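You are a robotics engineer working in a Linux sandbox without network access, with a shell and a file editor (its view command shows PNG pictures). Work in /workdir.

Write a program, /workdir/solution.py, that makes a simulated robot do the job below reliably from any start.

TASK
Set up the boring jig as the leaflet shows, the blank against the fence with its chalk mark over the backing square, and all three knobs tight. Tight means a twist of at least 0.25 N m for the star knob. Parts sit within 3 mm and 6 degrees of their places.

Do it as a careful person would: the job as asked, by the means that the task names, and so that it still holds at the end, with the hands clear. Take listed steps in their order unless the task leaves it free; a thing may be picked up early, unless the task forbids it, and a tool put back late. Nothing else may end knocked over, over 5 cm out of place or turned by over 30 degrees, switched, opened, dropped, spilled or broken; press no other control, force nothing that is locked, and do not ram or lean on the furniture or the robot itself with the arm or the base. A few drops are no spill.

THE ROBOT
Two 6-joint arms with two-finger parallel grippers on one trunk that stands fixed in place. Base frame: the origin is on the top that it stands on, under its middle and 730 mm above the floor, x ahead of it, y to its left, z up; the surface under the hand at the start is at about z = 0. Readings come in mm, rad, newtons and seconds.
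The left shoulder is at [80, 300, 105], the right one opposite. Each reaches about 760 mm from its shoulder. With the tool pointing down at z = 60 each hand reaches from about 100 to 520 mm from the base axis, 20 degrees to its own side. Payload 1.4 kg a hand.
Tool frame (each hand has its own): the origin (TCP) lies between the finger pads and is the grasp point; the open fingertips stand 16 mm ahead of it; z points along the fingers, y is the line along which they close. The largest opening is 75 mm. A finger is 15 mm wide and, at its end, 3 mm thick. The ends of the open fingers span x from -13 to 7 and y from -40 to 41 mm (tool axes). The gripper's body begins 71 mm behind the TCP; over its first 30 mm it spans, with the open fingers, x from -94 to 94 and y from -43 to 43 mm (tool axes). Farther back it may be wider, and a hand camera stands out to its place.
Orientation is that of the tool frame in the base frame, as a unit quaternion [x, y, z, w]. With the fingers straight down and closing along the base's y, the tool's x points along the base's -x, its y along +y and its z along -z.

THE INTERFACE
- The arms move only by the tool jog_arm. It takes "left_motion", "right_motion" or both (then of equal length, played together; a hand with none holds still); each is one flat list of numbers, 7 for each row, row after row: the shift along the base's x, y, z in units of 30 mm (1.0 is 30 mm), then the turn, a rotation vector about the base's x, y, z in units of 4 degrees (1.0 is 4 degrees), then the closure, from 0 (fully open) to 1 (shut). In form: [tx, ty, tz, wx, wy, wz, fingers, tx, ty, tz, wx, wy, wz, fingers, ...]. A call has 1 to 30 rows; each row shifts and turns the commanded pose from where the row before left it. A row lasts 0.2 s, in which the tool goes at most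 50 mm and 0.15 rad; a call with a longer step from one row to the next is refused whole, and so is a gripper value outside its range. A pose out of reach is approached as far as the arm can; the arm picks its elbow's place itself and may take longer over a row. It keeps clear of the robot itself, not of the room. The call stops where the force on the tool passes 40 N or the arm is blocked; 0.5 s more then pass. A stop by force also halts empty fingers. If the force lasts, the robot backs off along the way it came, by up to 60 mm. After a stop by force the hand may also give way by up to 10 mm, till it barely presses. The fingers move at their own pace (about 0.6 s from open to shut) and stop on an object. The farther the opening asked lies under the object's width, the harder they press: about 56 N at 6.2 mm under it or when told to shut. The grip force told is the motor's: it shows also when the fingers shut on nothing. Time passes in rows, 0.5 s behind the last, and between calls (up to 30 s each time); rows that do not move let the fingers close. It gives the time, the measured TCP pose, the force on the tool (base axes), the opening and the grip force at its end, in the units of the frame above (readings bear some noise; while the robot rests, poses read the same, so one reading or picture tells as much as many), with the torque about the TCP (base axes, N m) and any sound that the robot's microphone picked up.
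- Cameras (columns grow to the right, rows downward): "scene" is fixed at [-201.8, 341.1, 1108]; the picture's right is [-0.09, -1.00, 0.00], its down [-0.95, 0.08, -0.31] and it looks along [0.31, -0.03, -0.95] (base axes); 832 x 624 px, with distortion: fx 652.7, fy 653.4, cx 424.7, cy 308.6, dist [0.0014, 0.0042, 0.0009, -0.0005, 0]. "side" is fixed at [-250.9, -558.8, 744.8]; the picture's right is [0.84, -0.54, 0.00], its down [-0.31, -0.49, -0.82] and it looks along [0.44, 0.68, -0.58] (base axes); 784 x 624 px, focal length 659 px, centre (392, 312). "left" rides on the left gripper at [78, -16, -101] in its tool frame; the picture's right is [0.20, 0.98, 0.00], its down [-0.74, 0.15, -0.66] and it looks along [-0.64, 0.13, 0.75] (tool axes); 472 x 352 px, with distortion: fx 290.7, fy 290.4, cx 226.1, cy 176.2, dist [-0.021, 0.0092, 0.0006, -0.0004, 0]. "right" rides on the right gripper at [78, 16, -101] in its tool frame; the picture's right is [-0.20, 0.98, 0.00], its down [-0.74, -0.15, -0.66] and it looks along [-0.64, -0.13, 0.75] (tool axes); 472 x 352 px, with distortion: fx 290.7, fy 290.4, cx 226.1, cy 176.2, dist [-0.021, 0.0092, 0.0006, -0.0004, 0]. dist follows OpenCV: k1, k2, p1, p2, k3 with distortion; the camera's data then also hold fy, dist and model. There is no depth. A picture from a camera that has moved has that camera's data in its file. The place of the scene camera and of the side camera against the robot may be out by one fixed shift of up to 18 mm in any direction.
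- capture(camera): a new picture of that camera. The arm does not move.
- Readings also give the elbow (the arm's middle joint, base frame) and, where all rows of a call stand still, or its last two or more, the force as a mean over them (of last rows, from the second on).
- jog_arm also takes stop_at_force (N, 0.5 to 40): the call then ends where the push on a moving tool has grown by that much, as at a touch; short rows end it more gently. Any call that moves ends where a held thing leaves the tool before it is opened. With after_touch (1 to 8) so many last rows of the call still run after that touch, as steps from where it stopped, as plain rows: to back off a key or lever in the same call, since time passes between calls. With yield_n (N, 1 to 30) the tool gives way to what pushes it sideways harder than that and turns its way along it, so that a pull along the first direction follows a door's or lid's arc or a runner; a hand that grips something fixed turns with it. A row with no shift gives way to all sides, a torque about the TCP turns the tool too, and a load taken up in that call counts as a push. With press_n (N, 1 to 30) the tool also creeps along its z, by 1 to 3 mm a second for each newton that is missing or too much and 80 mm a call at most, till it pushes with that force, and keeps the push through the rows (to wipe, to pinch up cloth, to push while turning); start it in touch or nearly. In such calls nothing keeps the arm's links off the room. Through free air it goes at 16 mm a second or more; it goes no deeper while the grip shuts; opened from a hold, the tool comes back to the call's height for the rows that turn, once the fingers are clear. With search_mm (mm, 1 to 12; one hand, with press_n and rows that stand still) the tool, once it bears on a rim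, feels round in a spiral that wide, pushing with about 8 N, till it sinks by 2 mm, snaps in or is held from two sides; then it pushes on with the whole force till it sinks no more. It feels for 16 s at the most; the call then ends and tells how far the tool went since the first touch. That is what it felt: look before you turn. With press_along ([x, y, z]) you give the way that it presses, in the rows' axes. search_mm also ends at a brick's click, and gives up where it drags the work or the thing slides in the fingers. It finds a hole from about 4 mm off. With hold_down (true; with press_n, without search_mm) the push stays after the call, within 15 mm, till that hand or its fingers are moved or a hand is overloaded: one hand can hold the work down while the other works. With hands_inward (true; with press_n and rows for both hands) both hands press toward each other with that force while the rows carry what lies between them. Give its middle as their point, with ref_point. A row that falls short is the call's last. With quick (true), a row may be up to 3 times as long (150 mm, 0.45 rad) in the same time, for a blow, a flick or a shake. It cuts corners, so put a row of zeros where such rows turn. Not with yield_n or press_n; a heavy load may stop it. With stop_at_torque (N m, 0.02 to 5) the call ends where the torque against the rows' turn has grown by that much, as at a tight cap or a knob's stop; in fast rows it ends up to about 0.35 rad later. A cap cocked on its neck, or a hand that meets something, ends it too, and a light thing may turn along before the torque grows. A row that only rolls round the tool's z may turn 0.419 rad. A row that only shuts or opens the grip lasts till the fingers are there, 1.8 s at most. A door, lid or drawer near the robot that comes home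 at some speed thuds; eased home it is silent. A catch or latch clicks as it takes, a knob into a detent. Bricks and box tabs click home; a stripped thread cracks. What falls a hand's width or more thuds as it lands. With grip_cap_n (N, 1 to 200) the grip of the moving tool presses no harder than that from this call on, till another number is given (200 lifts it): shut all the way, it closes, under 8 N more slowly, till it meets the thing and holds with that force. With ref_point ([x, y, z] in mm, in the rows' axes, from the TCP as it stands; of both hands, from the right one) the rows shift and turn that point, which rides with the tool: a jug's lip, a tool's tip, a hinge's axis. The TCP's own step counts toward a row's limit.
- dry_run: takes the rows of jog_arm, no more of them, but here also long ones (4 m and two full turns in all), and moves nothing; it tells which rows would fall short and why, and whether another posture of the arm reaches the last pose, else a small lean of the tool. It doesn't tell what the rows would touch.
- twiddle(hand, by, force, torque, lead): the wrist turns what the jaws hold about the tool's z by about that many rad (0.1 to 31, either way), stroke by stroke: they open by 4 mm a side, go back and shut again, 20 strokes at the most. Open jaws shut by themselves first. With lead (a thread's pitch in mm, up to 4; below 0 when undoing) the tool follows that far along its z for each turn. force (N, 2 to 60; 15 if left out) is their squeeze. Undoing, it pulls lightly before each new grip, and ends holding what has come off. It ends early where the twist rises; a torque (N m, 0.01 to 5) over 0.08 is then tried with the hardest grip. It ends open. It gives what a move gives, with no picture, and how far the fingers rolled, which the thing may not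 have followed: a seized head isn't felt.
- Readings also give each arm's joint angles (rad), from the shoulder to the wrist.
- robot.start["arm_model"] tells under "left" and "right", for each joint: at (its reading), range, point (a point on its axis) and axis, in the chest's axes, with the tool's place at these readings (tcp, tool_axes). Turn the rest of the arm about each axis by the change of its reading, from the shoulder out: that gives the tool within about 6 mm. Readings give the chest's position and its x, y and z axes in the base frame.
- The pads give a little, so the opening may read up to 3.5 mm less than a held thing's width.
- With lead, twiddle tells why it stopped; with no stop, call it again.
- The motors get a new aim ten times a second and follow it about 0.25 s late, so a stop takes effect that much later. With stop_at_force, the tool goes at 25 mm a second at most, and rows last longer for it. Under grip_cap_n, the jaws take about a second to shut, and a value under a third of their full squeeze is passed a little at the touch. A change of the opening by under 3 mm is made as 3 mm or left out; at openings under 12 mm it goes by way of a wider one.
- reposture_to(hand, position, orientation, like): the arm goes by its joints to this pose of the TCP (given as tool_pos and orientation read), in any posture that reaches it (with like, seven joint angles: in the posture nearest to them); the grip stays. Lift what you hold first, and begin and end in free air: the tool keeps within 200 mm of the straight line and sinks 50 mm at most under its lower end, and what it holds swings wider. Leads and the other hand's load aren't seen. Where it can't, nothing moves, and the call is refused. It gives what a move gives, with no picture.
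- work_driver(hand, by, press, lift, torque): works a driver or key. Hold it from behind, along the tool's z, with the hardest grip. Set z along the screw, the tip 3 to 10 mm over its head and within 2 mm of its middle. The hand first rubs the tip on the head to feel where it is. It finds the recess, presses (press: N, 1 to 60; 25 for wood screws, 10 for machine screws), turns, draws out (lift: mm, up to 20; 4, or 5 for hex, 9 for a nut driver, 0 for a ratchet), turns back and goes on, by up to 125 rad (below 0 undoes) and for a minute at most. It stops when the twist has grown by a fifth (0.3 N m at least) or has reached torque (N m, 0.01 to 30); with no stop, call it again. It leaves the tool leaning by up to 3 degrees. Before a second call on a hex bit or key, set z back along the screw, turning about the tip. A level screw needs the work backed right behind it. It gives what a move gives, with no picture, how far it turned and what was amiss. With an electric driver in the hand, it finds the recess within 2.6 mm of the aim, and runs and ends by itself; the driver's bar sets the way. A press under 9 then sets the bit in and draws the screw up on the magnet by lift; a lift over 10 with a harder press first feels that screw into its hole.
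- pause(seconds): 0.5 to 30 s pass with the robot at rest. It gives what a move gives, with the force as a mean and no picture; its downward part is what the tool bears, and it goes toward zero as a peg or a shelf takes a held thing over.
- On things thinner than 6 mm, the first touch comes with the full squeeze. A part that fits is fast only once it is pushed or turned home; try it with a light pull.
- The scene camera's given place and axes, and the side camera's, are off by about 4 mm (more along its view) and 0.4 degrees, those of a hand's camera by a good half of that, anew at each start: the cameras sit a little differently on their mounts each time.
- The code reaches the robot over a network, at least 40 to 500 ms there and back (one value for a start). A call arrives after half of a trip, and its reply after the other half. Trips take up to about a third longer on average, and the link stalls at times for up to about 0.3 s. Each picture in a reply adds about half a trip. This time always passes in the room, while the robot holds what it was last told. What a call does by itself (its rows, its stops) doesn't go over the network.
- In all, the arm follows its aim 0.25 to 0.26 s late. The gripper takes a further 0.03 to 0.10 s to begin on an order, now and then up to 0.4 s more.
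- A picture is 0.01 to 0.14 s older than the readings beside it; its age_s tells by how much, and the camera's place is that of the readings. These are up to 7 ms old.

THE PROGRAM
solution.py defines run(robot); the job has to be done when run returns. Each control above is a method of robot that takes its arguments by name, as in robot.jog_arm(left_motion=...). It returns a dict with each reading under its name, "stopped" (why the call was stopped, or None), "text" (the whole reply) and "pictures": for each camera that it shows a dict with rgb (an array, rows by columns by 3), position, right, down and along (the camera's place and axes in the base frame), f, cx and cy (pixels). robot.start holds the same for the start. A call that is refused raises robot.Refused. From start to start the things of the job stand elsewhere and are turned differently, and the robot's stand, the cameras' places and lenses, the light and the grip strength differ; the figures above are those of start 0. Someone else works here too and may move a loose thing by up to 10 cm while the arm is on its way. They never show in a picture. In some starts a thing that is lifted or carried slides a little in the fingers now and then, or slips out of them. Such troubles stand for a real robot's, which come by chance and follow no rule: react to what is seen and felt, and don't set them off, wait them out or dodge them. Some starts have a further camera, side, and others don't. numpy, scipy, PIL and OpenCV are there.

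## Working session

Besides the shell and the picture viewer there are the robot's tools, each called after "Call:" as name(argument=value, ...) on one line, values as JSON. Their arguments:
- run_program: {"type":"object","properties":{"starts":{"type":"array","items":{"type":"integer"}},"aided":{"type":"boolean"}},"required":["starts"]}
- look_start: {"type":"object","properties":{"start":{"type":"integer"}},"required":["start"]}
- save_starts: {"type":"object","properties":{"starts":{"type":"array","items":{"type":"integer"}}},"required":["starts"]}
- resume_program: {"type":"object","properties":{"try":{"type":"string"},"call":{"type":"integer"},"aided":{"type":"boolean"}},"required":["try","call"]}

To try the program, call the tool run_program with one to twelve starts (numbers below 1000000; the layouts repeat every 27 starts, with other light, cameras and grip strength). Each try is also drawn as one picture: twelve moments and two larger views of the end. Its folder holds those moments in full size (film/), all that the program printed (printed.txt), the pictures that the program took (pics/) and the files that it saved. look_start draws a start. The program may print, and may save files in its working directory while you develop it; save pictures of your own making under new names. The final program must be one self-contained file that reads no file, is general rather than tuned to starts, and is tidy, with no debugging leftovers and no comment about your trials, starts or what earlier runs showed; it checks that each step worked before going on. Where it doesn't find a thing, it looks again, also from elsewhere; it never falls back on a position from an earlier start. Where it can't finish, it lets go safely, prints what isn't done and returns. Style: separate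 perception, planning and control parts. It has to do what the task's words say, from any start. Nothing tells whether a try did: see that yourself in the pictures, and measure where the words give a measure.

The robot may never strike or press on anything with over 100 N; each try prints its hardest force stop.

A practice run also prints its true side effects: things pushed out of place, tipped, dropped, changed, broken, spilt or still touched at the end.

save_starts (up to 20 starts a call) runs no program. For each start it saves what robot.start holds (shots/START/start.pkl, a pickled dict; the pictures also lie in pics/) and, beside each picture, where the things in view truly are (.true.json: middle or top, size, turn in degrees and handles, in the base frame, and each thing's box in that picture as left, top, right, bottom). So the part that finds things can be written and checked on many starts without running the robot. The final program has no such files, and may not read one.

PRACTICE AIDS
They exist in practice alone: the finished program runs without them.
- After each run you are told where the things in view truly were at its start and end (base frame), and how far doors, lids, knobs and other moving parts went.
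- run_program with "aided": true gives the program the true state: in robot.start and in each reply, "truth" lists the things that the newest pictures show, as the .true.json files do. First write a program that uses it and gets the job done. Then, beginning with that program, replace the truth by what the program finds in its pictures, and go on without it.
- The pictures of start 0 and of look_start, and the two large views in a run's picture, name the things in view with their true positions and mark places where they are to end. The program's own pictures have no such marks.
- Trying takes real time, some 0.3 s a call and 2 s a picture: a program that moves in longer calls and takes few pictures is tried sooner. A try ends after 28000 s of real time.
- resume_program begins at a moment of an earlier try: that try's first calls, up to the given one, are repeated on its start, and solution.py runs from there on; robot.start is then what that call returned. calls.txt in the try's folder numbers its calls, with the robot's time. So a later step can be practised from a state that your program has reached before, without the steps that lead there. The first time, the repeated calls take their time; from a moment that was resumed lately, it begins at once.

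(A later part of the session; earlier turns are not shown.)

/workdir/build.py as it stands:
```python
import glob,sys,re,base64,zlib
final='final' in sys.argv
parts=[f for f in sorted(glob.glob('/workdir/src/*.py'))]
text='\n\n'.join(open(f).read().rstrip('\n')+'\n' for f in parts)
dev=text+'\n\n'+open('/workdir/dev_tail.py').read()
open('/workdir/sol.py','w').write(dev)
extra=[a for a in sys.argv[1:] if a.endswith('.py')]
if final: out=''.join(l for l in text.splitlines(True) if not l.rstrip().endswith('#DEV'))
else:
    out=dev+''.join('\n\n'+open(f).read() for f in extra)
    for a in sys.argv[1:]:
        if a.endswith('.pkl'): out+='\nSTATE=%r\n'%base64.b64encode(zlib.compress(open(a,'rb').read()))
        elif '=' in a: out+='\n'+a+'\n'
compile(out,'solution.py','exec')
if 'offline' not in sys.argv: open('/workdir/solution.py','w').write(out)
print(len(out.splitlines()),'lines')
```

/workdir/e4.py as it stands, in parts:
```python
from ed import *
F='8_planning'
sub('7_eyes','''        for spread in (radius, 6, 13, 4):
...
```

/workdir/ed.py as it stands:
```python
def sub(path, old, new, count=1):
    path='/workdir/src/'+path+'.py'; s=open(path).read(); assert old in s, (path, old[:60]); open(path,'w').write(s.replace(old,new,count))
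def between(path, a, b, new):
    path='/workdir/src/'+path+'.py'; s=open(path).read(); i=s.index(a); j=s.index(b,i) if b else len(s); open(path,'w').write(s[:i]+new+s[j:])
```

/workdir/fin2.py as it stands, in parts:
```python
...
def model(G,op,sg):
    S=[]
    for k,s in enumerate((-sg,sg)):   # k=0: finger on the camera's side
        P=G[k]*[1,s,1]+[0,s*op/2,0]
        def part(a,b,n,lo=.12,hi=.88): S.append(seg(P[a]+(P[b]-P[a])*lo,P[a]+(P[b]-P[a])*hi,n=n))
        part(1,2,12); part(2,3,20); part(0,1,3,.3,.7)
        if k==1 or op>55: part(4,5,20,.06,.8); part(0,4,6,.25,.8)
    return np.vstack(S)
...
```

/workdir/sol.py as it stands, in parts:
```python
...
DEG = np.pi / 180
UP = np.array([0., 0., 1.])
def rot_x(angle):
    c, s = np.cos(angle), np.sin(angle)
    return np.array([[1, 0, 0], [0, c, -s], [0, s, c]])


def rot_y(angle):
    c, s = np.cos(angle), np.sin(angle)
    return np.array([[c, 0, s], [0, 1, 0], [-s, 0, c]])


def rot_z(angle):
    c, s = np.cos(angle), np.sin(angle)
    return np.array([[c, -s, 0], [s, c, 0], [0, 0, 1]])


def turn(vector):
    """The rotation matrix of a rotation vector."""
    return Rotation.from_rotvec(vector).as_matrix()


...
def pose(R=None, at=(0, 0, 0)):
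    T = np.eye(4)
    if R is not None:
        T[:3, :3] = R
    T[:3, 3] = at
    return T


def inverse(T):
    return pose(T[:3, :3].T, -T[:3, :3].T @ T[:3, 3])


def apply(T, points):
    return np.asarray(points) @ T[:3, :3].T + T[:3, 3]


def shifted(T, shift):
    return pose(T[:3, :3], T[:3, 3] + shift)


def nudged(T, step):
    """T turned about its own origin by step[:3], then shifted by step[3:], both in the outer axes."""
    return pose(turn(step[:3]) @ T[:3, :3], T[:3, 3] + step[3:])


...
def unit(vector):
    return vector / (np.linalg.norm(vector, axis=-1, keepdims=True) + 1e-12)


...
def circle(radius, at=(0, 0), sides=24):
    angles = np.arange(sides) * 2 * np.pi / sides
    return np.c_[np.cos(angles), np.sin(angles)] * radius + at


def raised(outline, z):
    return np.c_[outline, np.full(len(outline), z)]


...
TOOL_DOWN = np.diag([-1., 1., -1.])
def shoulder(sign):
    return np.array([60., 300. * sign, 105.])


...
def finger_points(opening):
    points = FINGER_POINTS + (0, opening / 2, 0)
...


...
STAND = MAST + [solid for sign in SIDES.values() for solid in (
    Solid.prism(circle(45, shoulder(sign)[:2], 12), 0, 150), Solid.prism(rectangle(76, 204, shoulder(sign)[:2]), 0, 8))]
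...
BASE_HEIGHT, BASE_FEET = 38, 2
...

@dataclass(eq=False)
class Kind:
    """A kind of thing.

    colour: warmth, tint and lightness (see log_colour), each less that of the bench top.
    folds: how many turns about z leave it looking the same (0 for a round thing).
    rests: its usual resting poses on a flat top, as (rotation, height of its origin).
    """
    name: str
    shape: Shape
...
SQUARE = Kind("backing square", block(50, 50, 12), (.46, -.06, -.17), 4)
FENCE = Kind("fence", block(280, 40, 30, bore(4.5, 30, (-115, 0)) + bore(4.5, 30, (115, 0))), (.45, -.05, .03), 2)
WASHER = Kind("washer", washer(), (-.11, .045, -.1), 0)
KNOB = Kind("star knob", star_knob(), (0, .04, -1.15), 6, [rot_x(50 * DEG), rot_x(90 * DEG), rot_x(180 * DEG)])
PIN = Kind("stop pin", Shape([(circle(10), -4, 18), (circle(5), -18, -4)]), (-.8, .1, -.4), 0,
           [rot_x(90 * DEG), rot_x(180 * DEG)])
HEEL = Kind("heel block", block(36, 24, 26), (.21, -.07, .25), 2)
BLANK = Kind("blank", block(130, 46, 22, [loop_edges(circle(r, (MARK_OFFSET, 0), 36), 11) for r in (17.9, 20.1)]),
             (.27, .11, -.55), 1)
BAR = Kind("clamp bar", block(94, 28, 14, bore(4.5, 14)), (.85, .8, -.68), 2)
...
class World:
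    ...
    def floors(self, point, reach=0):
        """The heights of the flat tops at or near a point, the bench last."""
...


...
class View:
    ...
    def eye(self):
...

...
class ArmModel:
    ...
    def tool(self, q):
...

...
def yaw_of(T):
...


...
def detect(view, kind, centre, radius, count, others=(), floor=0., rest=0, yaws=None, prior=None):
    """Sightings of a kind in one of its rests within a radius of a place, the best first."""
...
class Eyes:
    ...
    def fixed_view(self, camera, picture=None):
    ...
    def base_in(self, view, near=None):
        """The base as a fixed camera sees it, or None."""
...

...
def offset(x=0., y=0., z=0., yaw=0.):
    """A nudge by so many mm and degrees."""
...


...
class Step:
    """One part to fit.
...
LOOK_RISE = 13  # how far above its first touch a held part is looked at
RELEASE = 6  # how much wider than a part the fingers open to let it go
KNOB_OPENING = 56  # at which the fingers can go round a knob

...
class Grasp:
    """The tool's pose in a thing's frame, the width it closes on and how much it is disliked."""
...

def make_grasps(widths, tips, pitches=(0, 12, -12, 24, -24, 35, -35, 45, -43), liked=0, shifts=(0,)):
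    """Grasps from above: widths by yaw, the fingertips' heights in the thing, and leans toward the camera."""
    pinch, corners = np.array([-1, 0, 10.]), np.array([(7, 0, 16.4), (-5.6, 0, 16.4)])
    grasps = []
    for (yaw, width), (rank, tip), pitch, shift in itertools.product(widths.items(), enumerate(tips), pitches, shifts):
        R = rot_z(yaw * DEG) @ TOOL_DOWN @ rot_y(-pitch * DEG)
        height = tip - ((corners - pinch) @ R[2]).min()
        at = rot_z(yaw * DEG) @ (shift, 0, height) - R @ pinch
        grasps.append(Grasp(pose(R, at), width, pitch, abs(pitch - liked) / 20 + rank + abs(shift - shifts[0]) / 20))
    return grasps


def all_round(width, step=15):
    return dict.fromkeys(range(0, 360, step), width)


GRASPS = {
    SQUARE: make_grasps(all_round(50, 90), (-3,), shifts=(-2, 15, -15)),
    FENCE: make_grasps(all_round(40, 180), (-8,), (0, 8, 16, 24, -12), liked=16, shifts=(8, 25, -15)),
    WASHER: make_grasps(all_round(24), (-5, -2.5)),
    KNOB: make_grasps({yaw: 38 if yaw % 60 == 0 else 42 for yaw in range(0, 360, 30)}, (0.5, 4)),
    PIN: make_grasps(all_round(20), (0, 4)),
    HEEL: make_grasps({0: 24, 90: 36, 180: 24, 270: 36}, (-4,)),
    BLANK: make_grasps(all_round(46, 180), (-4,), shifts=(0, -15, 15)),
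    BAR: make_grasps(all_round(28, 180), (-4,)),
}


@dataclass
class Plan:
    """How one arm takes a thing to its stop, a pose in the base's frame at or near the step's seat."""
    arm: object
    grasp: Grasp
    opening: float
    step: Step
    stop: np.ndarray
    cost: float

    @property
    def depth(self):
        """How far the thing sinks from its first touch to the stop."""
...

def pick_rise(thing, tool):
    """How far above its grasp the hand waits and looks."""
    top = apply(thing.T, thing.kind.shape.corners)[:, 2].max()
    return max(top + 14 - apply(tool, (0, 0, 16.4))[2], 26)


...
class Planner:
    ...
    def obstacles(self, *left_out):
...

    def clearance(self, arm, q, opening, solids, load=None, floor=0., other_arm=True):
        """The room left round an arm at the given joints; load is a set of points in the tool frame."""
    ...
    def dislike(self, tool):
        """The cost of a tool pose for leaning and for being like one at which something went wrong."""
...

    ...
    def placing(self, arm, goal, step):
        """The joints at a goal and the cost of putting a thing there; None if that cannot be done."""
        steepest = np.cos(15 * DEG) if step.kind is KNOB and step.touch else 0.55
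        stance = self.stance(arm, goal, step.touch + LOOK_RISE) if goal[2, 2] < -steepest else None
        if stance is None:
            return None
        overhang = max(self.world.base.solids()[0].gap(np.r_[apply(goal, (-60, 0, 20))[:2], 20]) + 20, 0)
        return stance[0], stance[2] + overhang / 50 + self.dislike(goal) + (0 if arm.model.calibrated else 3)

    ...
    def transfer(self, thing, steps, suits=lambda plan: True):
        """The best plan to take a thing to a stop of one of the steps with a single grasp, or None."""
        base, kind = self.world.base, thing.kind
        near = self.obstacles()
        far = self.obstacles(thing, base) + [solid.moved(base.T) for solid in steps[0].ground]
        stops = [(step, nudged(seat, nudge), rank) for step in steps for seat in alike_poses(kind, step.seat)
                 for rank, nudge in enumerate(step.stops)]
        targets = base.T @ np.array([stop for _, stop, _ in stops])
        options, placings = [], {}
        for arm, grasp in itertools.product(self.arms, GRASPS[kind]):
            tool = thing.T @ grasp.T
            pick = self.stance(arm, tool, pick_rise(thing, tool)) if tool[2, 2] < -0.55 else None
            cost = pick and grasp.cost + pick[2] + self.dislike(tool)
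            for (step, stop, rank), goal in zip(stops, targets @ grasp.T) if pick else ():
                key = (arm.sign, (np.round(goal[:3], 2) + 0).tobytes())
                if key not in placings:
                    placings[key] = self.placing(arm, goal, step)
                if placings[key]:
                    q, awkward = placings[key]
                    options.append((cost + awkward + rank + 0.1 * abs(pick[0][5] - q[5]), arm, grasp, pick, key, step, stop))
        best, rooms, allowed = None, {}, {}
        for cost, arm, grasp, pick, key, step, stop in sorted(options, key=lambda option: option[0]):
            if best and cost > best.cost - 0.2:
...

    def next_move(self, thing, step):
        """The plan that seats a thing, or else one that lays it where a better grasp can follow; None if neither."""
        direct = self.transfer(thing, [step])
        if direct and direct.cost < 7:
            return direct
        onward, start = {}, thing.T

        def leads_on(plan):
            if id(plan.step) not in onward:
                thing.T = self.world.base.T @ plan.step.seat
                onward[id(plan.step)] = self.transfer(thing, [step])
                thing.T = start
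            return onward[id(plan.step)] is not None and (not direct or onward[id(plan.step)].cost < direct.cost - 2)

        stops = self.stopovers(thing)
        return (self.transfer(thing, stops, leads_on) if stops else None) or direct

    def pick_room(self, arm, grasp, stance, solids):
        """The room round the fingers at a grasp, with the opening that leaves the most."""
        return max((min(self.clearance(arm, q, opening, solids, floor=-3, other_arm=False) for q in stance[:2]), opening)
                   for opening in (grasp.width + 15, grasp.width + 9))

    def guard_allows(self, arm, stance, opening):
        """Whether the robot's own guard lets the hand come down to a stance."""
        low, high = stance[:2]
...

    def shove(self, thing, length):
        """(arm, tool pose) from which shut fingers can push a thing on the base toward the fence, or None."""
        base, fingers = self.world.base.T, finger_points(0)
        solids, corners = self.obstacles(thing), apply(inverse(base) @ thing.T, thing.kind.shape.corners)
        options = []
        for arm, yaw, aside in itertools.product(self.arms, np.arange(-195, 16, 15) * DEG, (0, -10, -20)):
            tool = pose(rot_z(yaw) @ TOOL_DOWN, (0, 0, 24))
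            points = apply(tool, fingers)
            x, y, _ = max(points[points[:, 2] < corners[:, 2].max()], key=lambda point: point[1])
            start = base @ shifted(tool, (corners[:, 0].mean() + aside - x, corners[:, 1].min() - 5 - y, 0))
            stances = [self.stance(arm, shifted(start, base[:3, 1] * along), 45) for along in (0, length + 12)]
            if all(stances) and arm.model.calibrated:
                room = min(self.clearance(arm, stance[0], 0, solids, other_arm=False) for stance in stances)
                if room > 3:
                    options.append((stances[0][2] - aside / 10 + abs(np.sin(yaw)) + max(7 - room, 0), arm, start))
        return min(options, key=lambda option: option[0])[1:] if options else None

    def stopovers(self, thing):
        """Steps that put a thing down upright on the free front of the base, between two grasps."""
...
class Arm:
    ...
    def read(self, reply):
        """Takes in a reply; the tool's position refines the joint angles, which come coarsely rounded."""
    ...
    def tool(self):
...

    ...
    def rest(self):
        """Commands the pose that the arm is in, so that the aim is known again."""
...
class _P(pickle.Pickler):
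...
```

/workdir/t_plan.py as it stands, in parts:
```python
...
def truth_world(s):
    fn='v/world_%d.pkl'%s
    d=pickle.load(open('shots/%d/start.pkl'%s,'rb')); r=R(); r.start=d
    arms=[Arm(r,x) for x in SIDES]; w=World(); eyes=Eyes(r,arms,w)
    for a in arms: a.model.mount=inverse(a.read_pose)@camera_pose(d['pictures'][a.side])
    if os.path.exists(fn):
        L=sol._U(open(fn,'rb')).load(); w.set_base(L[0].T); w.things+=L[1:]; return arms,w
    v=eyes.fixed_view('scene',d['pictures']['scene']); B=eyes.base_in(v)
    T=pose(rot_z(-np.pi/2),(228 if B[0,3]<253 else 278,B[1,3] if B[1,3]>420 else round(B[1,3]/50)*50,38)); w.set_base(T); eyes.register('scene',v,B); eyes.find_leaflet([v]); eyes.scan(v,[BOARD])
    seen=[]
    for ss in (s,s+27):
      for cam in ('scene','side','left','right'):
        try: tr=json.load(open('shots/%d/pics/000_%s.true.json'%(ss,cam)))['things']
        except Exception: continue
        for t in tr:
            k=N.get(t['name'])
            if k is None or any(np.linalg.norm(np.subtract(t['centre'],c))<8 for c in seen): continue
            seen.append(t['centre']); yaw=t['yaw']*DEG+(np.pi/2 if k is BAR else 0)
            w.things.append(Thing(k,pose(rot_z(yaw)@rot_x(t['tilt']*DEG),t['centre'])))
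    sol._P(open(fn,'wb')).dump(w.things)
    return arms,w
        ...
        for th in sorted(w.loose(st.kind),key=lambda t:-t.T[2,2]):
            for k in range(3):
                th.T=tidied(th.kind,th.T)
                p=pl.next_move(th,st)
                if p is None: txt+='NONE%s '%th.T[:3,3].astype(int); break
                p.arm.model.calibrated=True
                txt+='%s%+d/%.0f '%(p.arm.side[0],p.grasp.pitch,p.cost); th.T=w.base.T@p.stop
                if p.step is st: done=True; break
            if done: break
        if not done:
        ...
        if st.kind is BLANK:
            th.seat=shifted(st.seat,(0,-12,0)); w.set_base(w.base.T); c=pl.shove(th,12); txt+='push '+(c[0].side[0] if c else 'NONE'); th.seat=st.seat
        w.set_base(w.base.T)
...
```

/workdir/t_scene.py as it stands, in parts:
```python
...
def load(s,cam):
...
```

View /workdir/v/a.png

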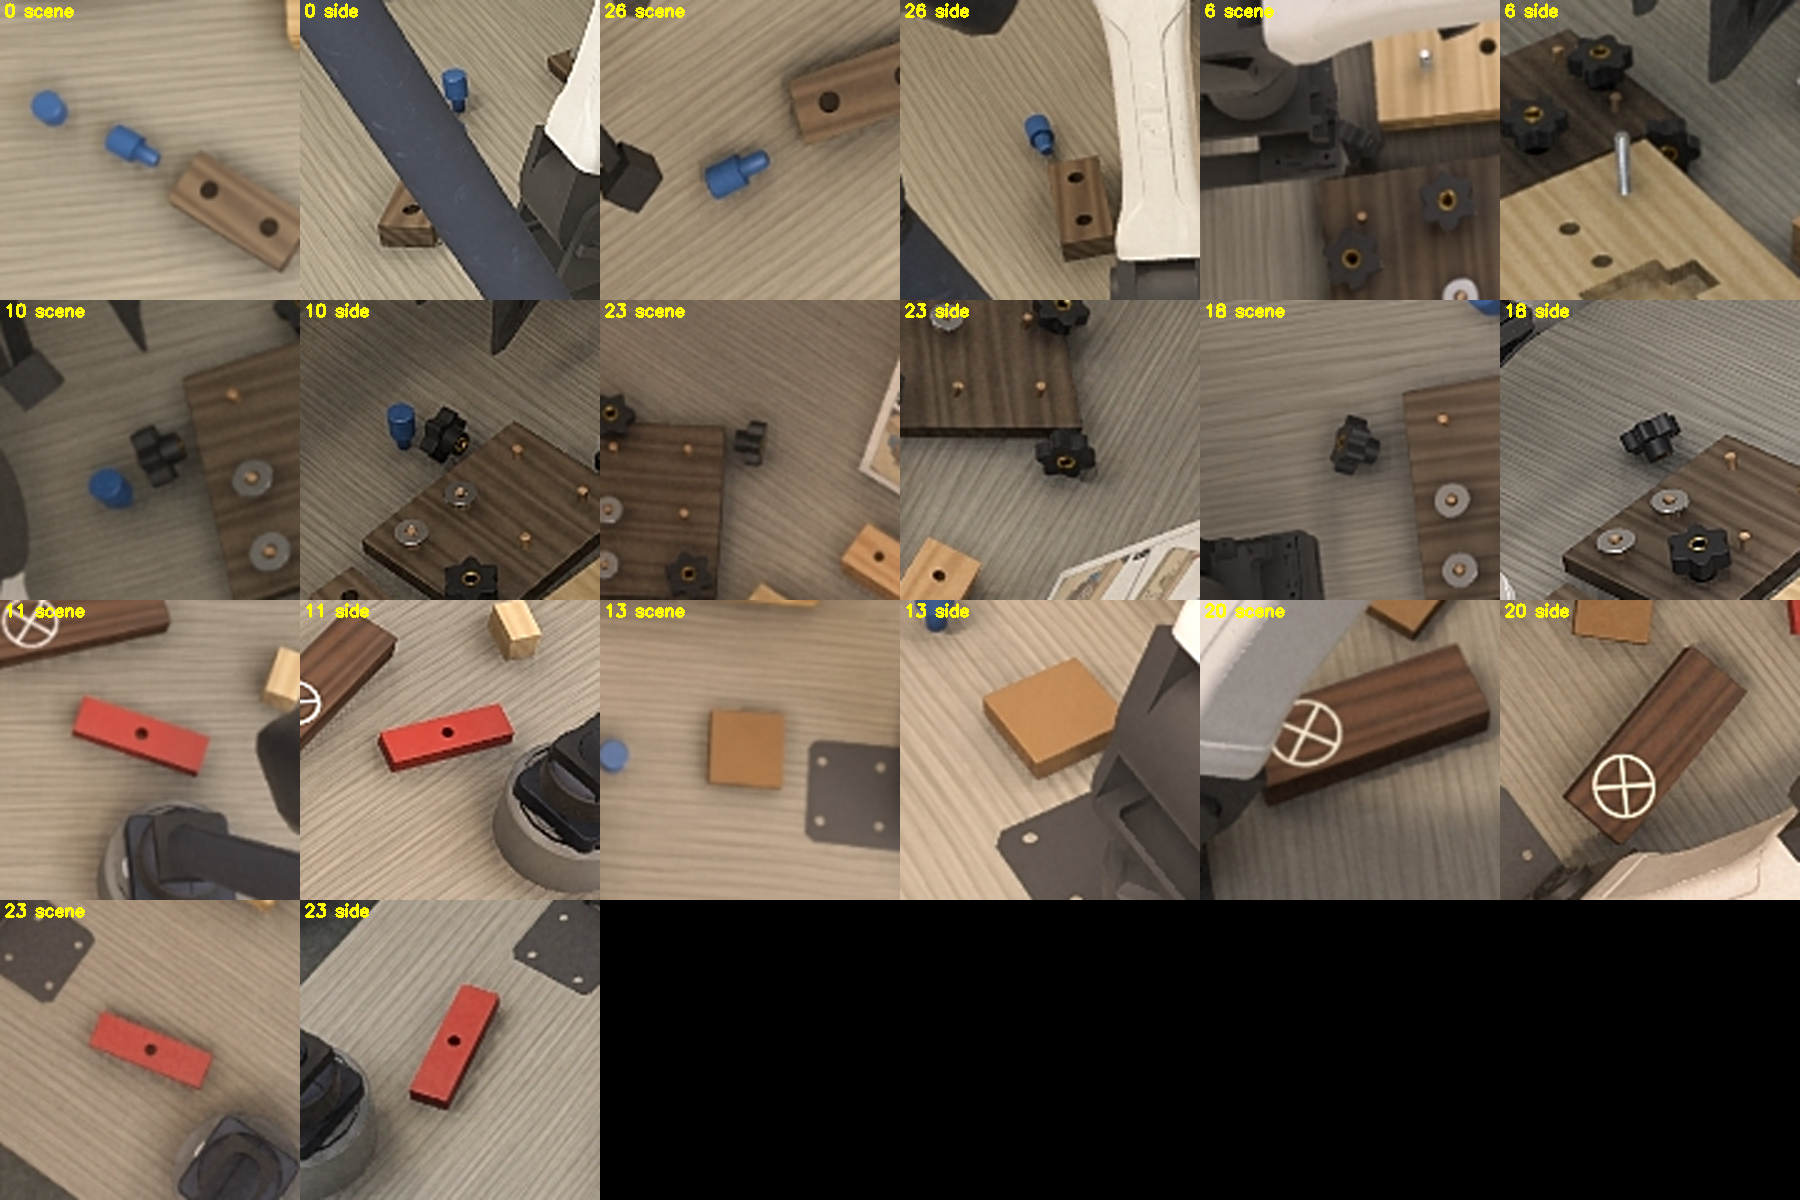

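```bash
cd /workdir; cat > e5.py <<'E'
from ed import *
F='8_planning'
between(F,'def make_grasps','@dataclass\nclass Plan','''def make_grasps(widths, tips, pitches=(0, 12, -12, 24, -24, 35, -35, 45, -43), liked=0, shifts=(0,)):
    """Grasps from above: widths by yaw, the fingertips' heights in the thing, and leans toward the camera."""
    corners = np.array([(7, 0, 16.4), (-5.6, 0, 16.4)])
    grasps = []
    for (yaw, width), (rank, tip), pitch, shift in itertools.product(widths.items(), enumerate(tips), pitches, shifts):
        R = rot_z(yaw * DEG) @ TOOL_DOWN @ rot_y(-pitch * DEG)
        height = tip - ((corners - PINCH) @ R[2]).min()
        at = rot_z(yaw * DEG) @ (shift, 0, height) - R @ PINCH
        grasps.append(Grasp(pose(R, at), width, pitch, abs(pitch - liked) / 20 + rank + ((shift - shifts[0]) / 16) ** 2))
    return grasps


def side_grasps(widths, height):
    """Grasps from the side and from below, at a height on the axis of a thing that may have fallen over."""
    turns = [(rot_z(yaw * DEG) @ TOOL_DOWN @ rot_y(-pitch * DEG), width, pitch)
             for yaw, width in widths.items() for pitch in range(60, 301, 15)]
    return [Grasp(pose(R, UP * height - R @ PINCH), width, pitch, 2.5) for R, width, pitch in turns]


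def face_grasps(width):
    """Grasps of a knob that stands on edge, by its top and the end of its hub."""
    turns = [rot_z(spin * DEG) @ rot_x(np.pi / 2) @ rot_z(flip) for spin in range(0, 360, 15) for flip in (0, np.pi)]
    return [Grasp(pose(R, R @ (0, 0, -15)), width, 90, 3.5) for R in turns]


def all_round(width, step=15):
    return dict.fromkeys(range(0, 360, step), width)


PINCH = np.array([-1, 0, 10.])  # the point between the pads that a grasp brings to the thing's middle
KNOB_WIDTHS = {yaw: 38 if yaw % 60 == 0 else 42 for yaw in range(0, 360, 30)}
GRASPS = {
    SQUARE: make_grasps(all_round(50, 90), (-3,), shifts=(-2, 15, -15)),
    FENCE: make_grasps(all_round(40, 180), (-8,), (0, 8, 16, 24, -12, 35, -24), liked=16, shifts=(8, 25, -15, 50, -40)),
    WASHER: make_grasps(all_round(24), (-5, -2.5)),
    KNOB: make_grasps(KNOB_WIDTHS, (0.5, 4)) + side_grasps(KNOB_WIDTHS, 5) + face_grasps(24),
    PIN: make_grasps(all_round(20), (0, 4)) + side_grasps(all_round(20), 7),
    HEEL: make_grasps({0: 24, 90: 36, 180: 24, 270: 36}, (-4,)),
    BLANK: make_grasps(all_round(46, 180), (-4,), shifts=(0, -15, 15, -45, 45)),
    BAR: make_grasps(all_round(28, 180), (-4,), shifts=(0, -15, 15, -35, 35)),
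}


''')
sub(F,'''def pick_rise(''','''def from_above(tool, steepest=56):
    """Whether the tool leans by less than so many degrees and closes about level."""
    return tool[2, 2] < -np.cos(steepest * DEG) and abs(tool[2, 1]) < 0.35


def pick_rise(''')
sub(F,'''        steepest = np.cos(15 * DEG) if step.kind is KNOB and step.touch else 0.55
        stance = self.stance(arm, goal, step.touch + LOOK_RISE) if goal[2, 2] < -steepest else None
        if stance is None:''','''        upright = from_above(goal, 15 if step.kind is KNOB and step.touch else 56)
        stance = upright and self.stance(arm, goal, step.touch + LOOK_RISE)
        if not stance:''')
sub(F,'''            pick = self.stance(arm, tool, pick_rise(thing, tool)) if tool[2, 2] < -0.55 else None
            cost = pick and grasp.cost + pick[2] + self.dislike(tool)
            for (step, stop, rank), goal in zip(stops, targets @ grasp.T) if pick else ():
                key''','''            pick = from_above(tool) and self.stance(arm, tool, pick_rise(thing, tool))
            if not pick:
                continue
            cost, goals = grasp.cost + pick[2] + self.dislike(tool), targets @ grasp.T
            for i in np.flatnonzero((goals[:, 2, 2] < -0.5) & (np.abs(goals[:, 2, 1]) < 0.4)):
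                (step, stop, rank), goal = stops[i], goals[i]
                key''')
sub(F,'''        stops = [(step, nudged(seat, nudge), rank) for''','''        stops = [(step, nudged(seat, nudge), min(rank, 1)) for''')
between(F,'    def next_move','    def pick_room','''    def next_move(self, thing, step):
        """The plan that seats a thing, or else one that lays it where a better grasp can follow; None if neither."""
        direct = self.transfer(thing, [step])
        if direct and direct.cost < 7:
            return direct
        onward, start = {}, thing.T

        def leads_on(plan):
            if plan.step not in onward:
                thing.T = self.world.base.T @ plan.step.seat
                onward[plan.step] = self.transfer(thing, [step])
                if not onward[plan.step] and plan.step.seat[2, 2] < 0.99:
                    onward[plan.step] = self.transfer(thing, self.stopovers(thing))
                thing.T = start
            return onward[plan.step] is not None and (not direct or onward[plan.step].cost < direct.cost - 2)

        for R, height in thing.kind.rests:
            if R[2, 2] > start[2, 2] - 0.2:  # it never ends less upright than it is
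                plan = self.transfer(thing, self.stopovers(thing, R, height), leads_on)
                if plan or direct:
                    return plan or direct
        return None

''')
sub(F,'''        base, kind = self.world.base, thing.kind
        near =''','''        if not steps:
            return None
        base, kind = self.world.base, thing.kind
        near =''')
between(F,'    def shove',None,'''    def stopovers(self, thing, R=np.eye(3), height=None):
        """Steps that put a thing down on the free front of the base between two grasps, upright or in another rest."""
        kind, base, upright = thing.kind, self.world.base, R[2, 2] > 0.99
        others = [solid for solid in self.world.solids(thing, base) + base.solids()[1:] if solid.high[2] > BASE_HEIGHT + 3]
        yaws = range(0, 360 // (kind.folds or 360) if upright else 360, 30)
        seats = [pose(rot_z(yaw * DEG) @ R, (*spot, height or kind.rests[0][1])) for spot in ((-85, -48), (103, -48))
                 for yaw in yaws]
        stops = [offset()]
        if kind is KNOB and upright and thing.T[2, 2] < 0.8:  # set down a little aslant, a knob rights itself
            stops += [np.r_[20 * DEG * way, 0, 0, 0, 2.7] for way in circle(1, sides=12)]
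        return [Step(kind, seat, 0, stops=stops, leeway=5) for seat in seats
                if all(solid.gap(apply(base.T @ seat, kind.points)).min() > 6 for solid in others)]

    # ---- pushes

    def push(self, thing, shift, leans=(0,), asides=(0,)):
        """How shut fingers can push a thing by a level shift, or None."""
        toward, points = unit(shift), apply(thing.T, thing.kind.points)
        across, fingers = np.cross(UP, toward), finger_points(0)
        floor, top = points[:, 2].min(), points[:, 2].max()
        own, solids = thing.solids(), self.obstacles(thing)
        options = []
        for arm, yaw, lean, aside in itertools.product(self.arms, np.arange(0, 360, 15) * DEG, leans, asides):
            out = unit(np.r_[thing.T[:2, 3] - shoulder(arm.sign)[:2], 0])
            R = turn(np.cross(out, UP) * lean * DEG) @ rot_z(np.arctan2(toward[1], toward[0]) + yaw) @ TOOL_DOWN
            tips = fingers @ R.T
            lift = floor + min(7.5, 0.35 * (top - floor)) - tips[:, 2].min()
            tips = tips[tips[:, 2] + lift < top]
            lead = tips[tips @ toward > (tips @ toward).max() - 0.5].mean(0)
            middle = np.r_[(thing.T[:3, 3] + aside * across - lead)[:2], lift]
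            back = next(back for back in itertools.count(1.)
                        if min(solid.gap(tips + middle - back * toward).min() for solid in own) > 0)
            start = pose(R, middle - (back + PUSH_GAP) * toward)
            stances = [self.stance(arm, shifted(start, way), 45) for way in (0, shift + 12 * toward)]
            if all(stances) and (yaw - np.pi + 0.1) ** 2 > 0.5:  # the fingers' backs slope, so they would ride up
                cost = (stances[0][2] + abs(aside) / 10 + abs(lean) / 20 + abs(np.cos(yaw)) + self.dislike(start)
                        + (0 if arm.model.calibrated else 3))
                options.append((cost, Push(arm, start, shift), stances))
        best = (np.inf, None)
        for cost, push, stances in sorted(options, key=lambda option: option[0]):
            if cost < best[0]:
                room = min(self.clearance(push.arm, q, 0, solids, floor=-10, other_arm=False)
                           for stance in stances for q in stance[:2])
                cost += max(7 - room, 0)
                if room > 3 and cost < best[0] and self.guard_allows(push.arm, stances[0], 0):
                    best = (cost, push)
        return best[1]

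    def haul(self, thing):
        """A push that brings a thing which no grasp reaches out into the open, or None."""
        points = apply(thing.T, thing.kind.points)
        level = points[:, 2].min() + 2
        others = [solid for solid in self.world.solids(thing) if solid.high[2] > level + 2]
        tall = STAND + self.world.walls + [solid for solid in others if solid.high[2] > 120]

        def gap(solids, shift):
            return min(solid.gap(points + shift).min() for solid in solids)

        def ease_at(shift):
            reach = min(np.linalg.norm((thing.T[:3, 3] + shift - shoulder(arm.sign))[:2]) for arm in self.arms)
            return min(gap(tall, shift), 110) + min(gap(others, shift), 25) - max(reach - 400, 0) + min(reach - 200, 0)

        options = []
        for heading, length in itertools.product(range(0, 360, 30), (40, 70)):
            shift = rot_z(yaw_of(thing.T) + heading * DEG) @ (length, 0, 0)
            ends = thing.T[:3, 3] + shift + np.array([(0, 0, 0), *raised(circle(15, sides=4), 0)])
            stays_up = all(abs(self.world.floors(end)[0] - self.world.floors(thing.T[:3, 3])[0]) < 1 for end in ends)
            need = min(gap(others + tall, 0), 10) - 1
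            if stays_up and ends[0, 0] > 0 and all(gap(others + tall, shift * k / 5) > need for k in range(1, 6)):
                options.append((ease_at(shift) - ease_at(np.zeros(3)) - (8 if heading % 90 else 0), shift))
        for gain, shift in sorted(options, key=lambda option: -option[0]):
            push = self.push(thing, shift, (0, 15, -15, 30)) if gain > 8 else None
            if push:
                return push
        return None
''')
sub(F,'''def from_above(''','''@dataclass
class Push:
    """A push with shut fingers: the tool's pose just behind the thing, and how the thing is to shift."""
    arm: object
    start: np.ndarray
    shift: np.ndarray


def from_above(''')
sub(F,'''KNOB_OPENING = 56''','''PUSH_GAP = 5  # how far behind a thing the fingers come down to push it
KNOB_OPENING = 56''')
sub(F,'import','import') if 0 else None
E
python3 e5.py; python3 build.py offline; python3 - <<'E'
import re
s=open('/workdir/t_plan.py').read()
s=s.replace("""    sol._P(open(fn""","""    for th in w.things:
        if th.kind in (KNOB,PIN) and th.T[2,2]<.9:
            best=[]
            for ss,cam in ((s,'scene'),(s,'side'),(s+27,'scene'),(s+27,'side')):
                try: d2=pickle.load(open('shots/%d/start.pkl'%ss,'rb')); v=eyes.fixed_view(cam,d2['pictures'][cam])
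                except Exception: continue
                v.hidden[:]=0; B=eyes.base_in(v,w.base.T)
                if B is not None: v.T=w.base.T@inverse(B)@v.T
                k=int(np.argmin([abs(R[2,2]-th.T[2,2]) for R,_ in th.kind.rests]))
                best+=detect(v,th.kind,th.T[:3,3],10,1,(),0.,k)
            b=max(best,key=lambda x:x.merit); print('  tilted',s,th.kind.name,np.round([x.merit for x in best],2),b.T[:3,2],b.T[:3,3]); th.T=pose(b.T[:3,:3],th.T[:3,3])
    sol._P(open(fn""")
s=s.replace("for k in range(3):","for k in range(6):")
s=s.replace("""                if p is None: txt+='NONE%s '%th.T[:3,3].astype(int); break
""","""                if p is None:
                    h=pl.haul(th)
                    if h: txt+='haul%s%s '%(h.arm.side[0],h.shift[:2].astype(int)); th.T=shifted(th.T,h.shift); h.arm.model.calibrated=True; continue
                    txt+='NONE%s '%th.T[:3,3].astype(int); break
""")
s=s.replace("p.cost); th.T=w.base.T@p.stop","p.cost)+('' if p.step.seat[2,2]>.99 else '>%d '%np.degrees(np.arccos(p.step.seat[2,2]))); th.T=w.base.T@p.step.seat")
s=s.replace("c=pl.shove(th,12); txt+='push '+(c[0].side[0] if c else 'NONE')","c=pl.push(th,w.base.T[:3,1]*12,asides=(0,10,20)); txt+='push '+(c.arm.side[0] if c else 'NONE')")
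open('/workdir/t_plan.py','w').write(s)
E
rm v/world_{0,26,6,10,23,18,21}.pkl; (timeout 560 python3 t_plan.py 0 6 11 13 18 > o1.txt 2>&1 &  timeout 560 python3 t_plan.py 26 10 20 23 21 > o2.txt 2>&1; wait); cat o1.txt o2.txt
```

```text
2518 lines
  tilted 0 stop pin [0.75 0.16 0.81 0.93] [ 0.54  0.84 -0.  ] [ 75.29 561.35   9.95]
0 [228 300] squ:l+0/1|fen:l+16/0|was:l+0/2|was:l+0/2|kno:l+0/1 Tl+0:240|kno:l+0/0 Tl+0:240|pin:l+0/0|pin:l+90/3 >90 l+45/6|blo:l+0/0 l-12/1|bla:l+12/3 push l|bar:l+0/2|kno:l+0/0 Tl+0:120 8
  tilted 6 star knob [0.4  0.3  0.61 0.2 ] [-0.52 -0.85 -0.  ] [392.68 325.7   18.61]
6 [278 150] squ:l+24/3|fen:l+16/0|was:l+0/2|was:l+0/2|kno:l+0/1 Tl+0:240|kno:l+12/1 Tl+0:230|pin:l+0/0|pin:l-12/1|blo:l+0/0|bla:l+24/3 push l|bar:l+12/2|kno:l+285/6 l+0/0 Tl+0:240 8
11 [228 300] squ:l+0/1|fen:l+16/0|was:l+0/2|was:l+0/2|kno:l+0/1 Tl+0:240|kno:l+0/0 Tl+0:240|pin:l+0/0|pin:l+0/1|blo:l-12/2|bla:l+12/3 push l|bar:l+24/9 l+0/2|kno:l+0/0 Tl+0:120 6
13 [278 -50] squ:haull[60 36] l+0/1|fen:l+24/1|was:l+0/2|was:l-24/4|kno:l+0/1 Tl+0:240|kno:l+0/0 r+0/3 Tr+0:240|pin:l+0/0|pin:r-12/1|blo:r+0/0|bla:r+0/0 l+12/3 push r|bar:r+0/0|kno:l+12/1 Tr+0:240 14
  tilted 18 star knob [0.64 0.7 ] [0.24 0.73 0.64] [371.83 494.96  15.34]
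18 [278 150] squ:l+0/1|fen:l+16/0|was:l+0/2|was:l+0/2|kno:l+0/1 Tl+0:240|kno:l+12/1 Tl+0:230|pin:l+0/0|pin:l+0/1|blo:l+0/0|bla:l-24/2 l+12/4 push l|bar:l+12/1|kno:l+45/3 l+0/0 Tl+0:240 7
  tilted 26 stop pin [0.81 1.09] [ 0.13  0.99 -0.  ] [ 80.23 613.77   9.98]
26 [228 300] squ:l+24/3|fen:l+16/0|was:l+0/2|was:l+0/2|kno:l+0/1 Tl+0:240|kno:l+0/0 Tl+0:240|pin:l+12/1|pin:l+90/3 >90 l+45/6|blo:l+0/0 l-12/1|bla:l+12/3 push l|bar:l+0/0|kno:l+0/0 Tl+0:120 8
  tilted 10 star knob [0.6  0.51 0.63 0.54] [-0.16  0.99  0.  ] [360.93 275.25  18.63]
10 [278 -50] squ:r+0/4|fen:r+16/1|was:l+0/2|was:l-24/4|kno:l+0/1 Tl+0:240|kno:r+12/1 Tr+0:240|pin:r+0/0|pin:l-12/1|blo:r+0/0|bla:r+0/0 l+12/3 push r|bar:r+0/0|kno:l-43/4 r+0/0 Tr+0:240 8
20 [228  50] squ:l+12/2|fen:l+16/0|was:l+0/2|was:l+0/2|kno:l+0/0 Tl+0:240|kno:l+12/1 Tl+12:180|pin:l+0/0|pin:l+0/0|blo:l+0/0|bla:haull[21 66] r+12/4 l+12/3 push r|bar:r+0/0|kno:l+0/0 Tl+0:230 9
  tilted 23 star knob [0.65 0.75] [ 0.44 -0.9  -0.  ] [472.98 490.7   18.59]
23 [278 250] squ:l+0/1|fen:l+16/0|was:l+0/2|was:l+0/2|kno:l+0/1 Tl+0:240|kno:l+0/0 Tl+0:240|pin:l+0/1|pin:l+0/0|blo:l+12/1|bla:l+12/3 push l|bar:haull[ 66 -20] l+0/0|kno:l+270/3 >50 l+35/2 l+0/0 Tl+0:250 10
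  tilted 21 star knob [0.49 0.44] [0.6  0.47 0.64] [437.9  362.53  15.34]
21 [278 150] squ:l+0/1|fen:l+16/1|was:l+0/2|was:l+0/2|kno:l+0/1 Tl+0:240|kno:l+12/1 Tl+0:230|pin:l+0/0|pin:l+0/0|blo:r+0/3|bla:r+24/3 push l|bar:l+12/1|kno:l+45/6 l+0/0 Tl+0:240 6
```

```bash
cd /workdir && wc -l src/*.py
```

```text
    15 src/0_head.py
   148 src/1_geometry.py
   112 src/2_robot.py
   192 src/3_things.py
   176 src/4_vision.py
   187 src/5_search.py
   108 src/6_calibration.py
   318 src/7_eyes.py
   567 src/8_planning.py
   203 src/9_arm.py
   461 src/A_skills.py
   162 src/B_job.py
  2649 total
```

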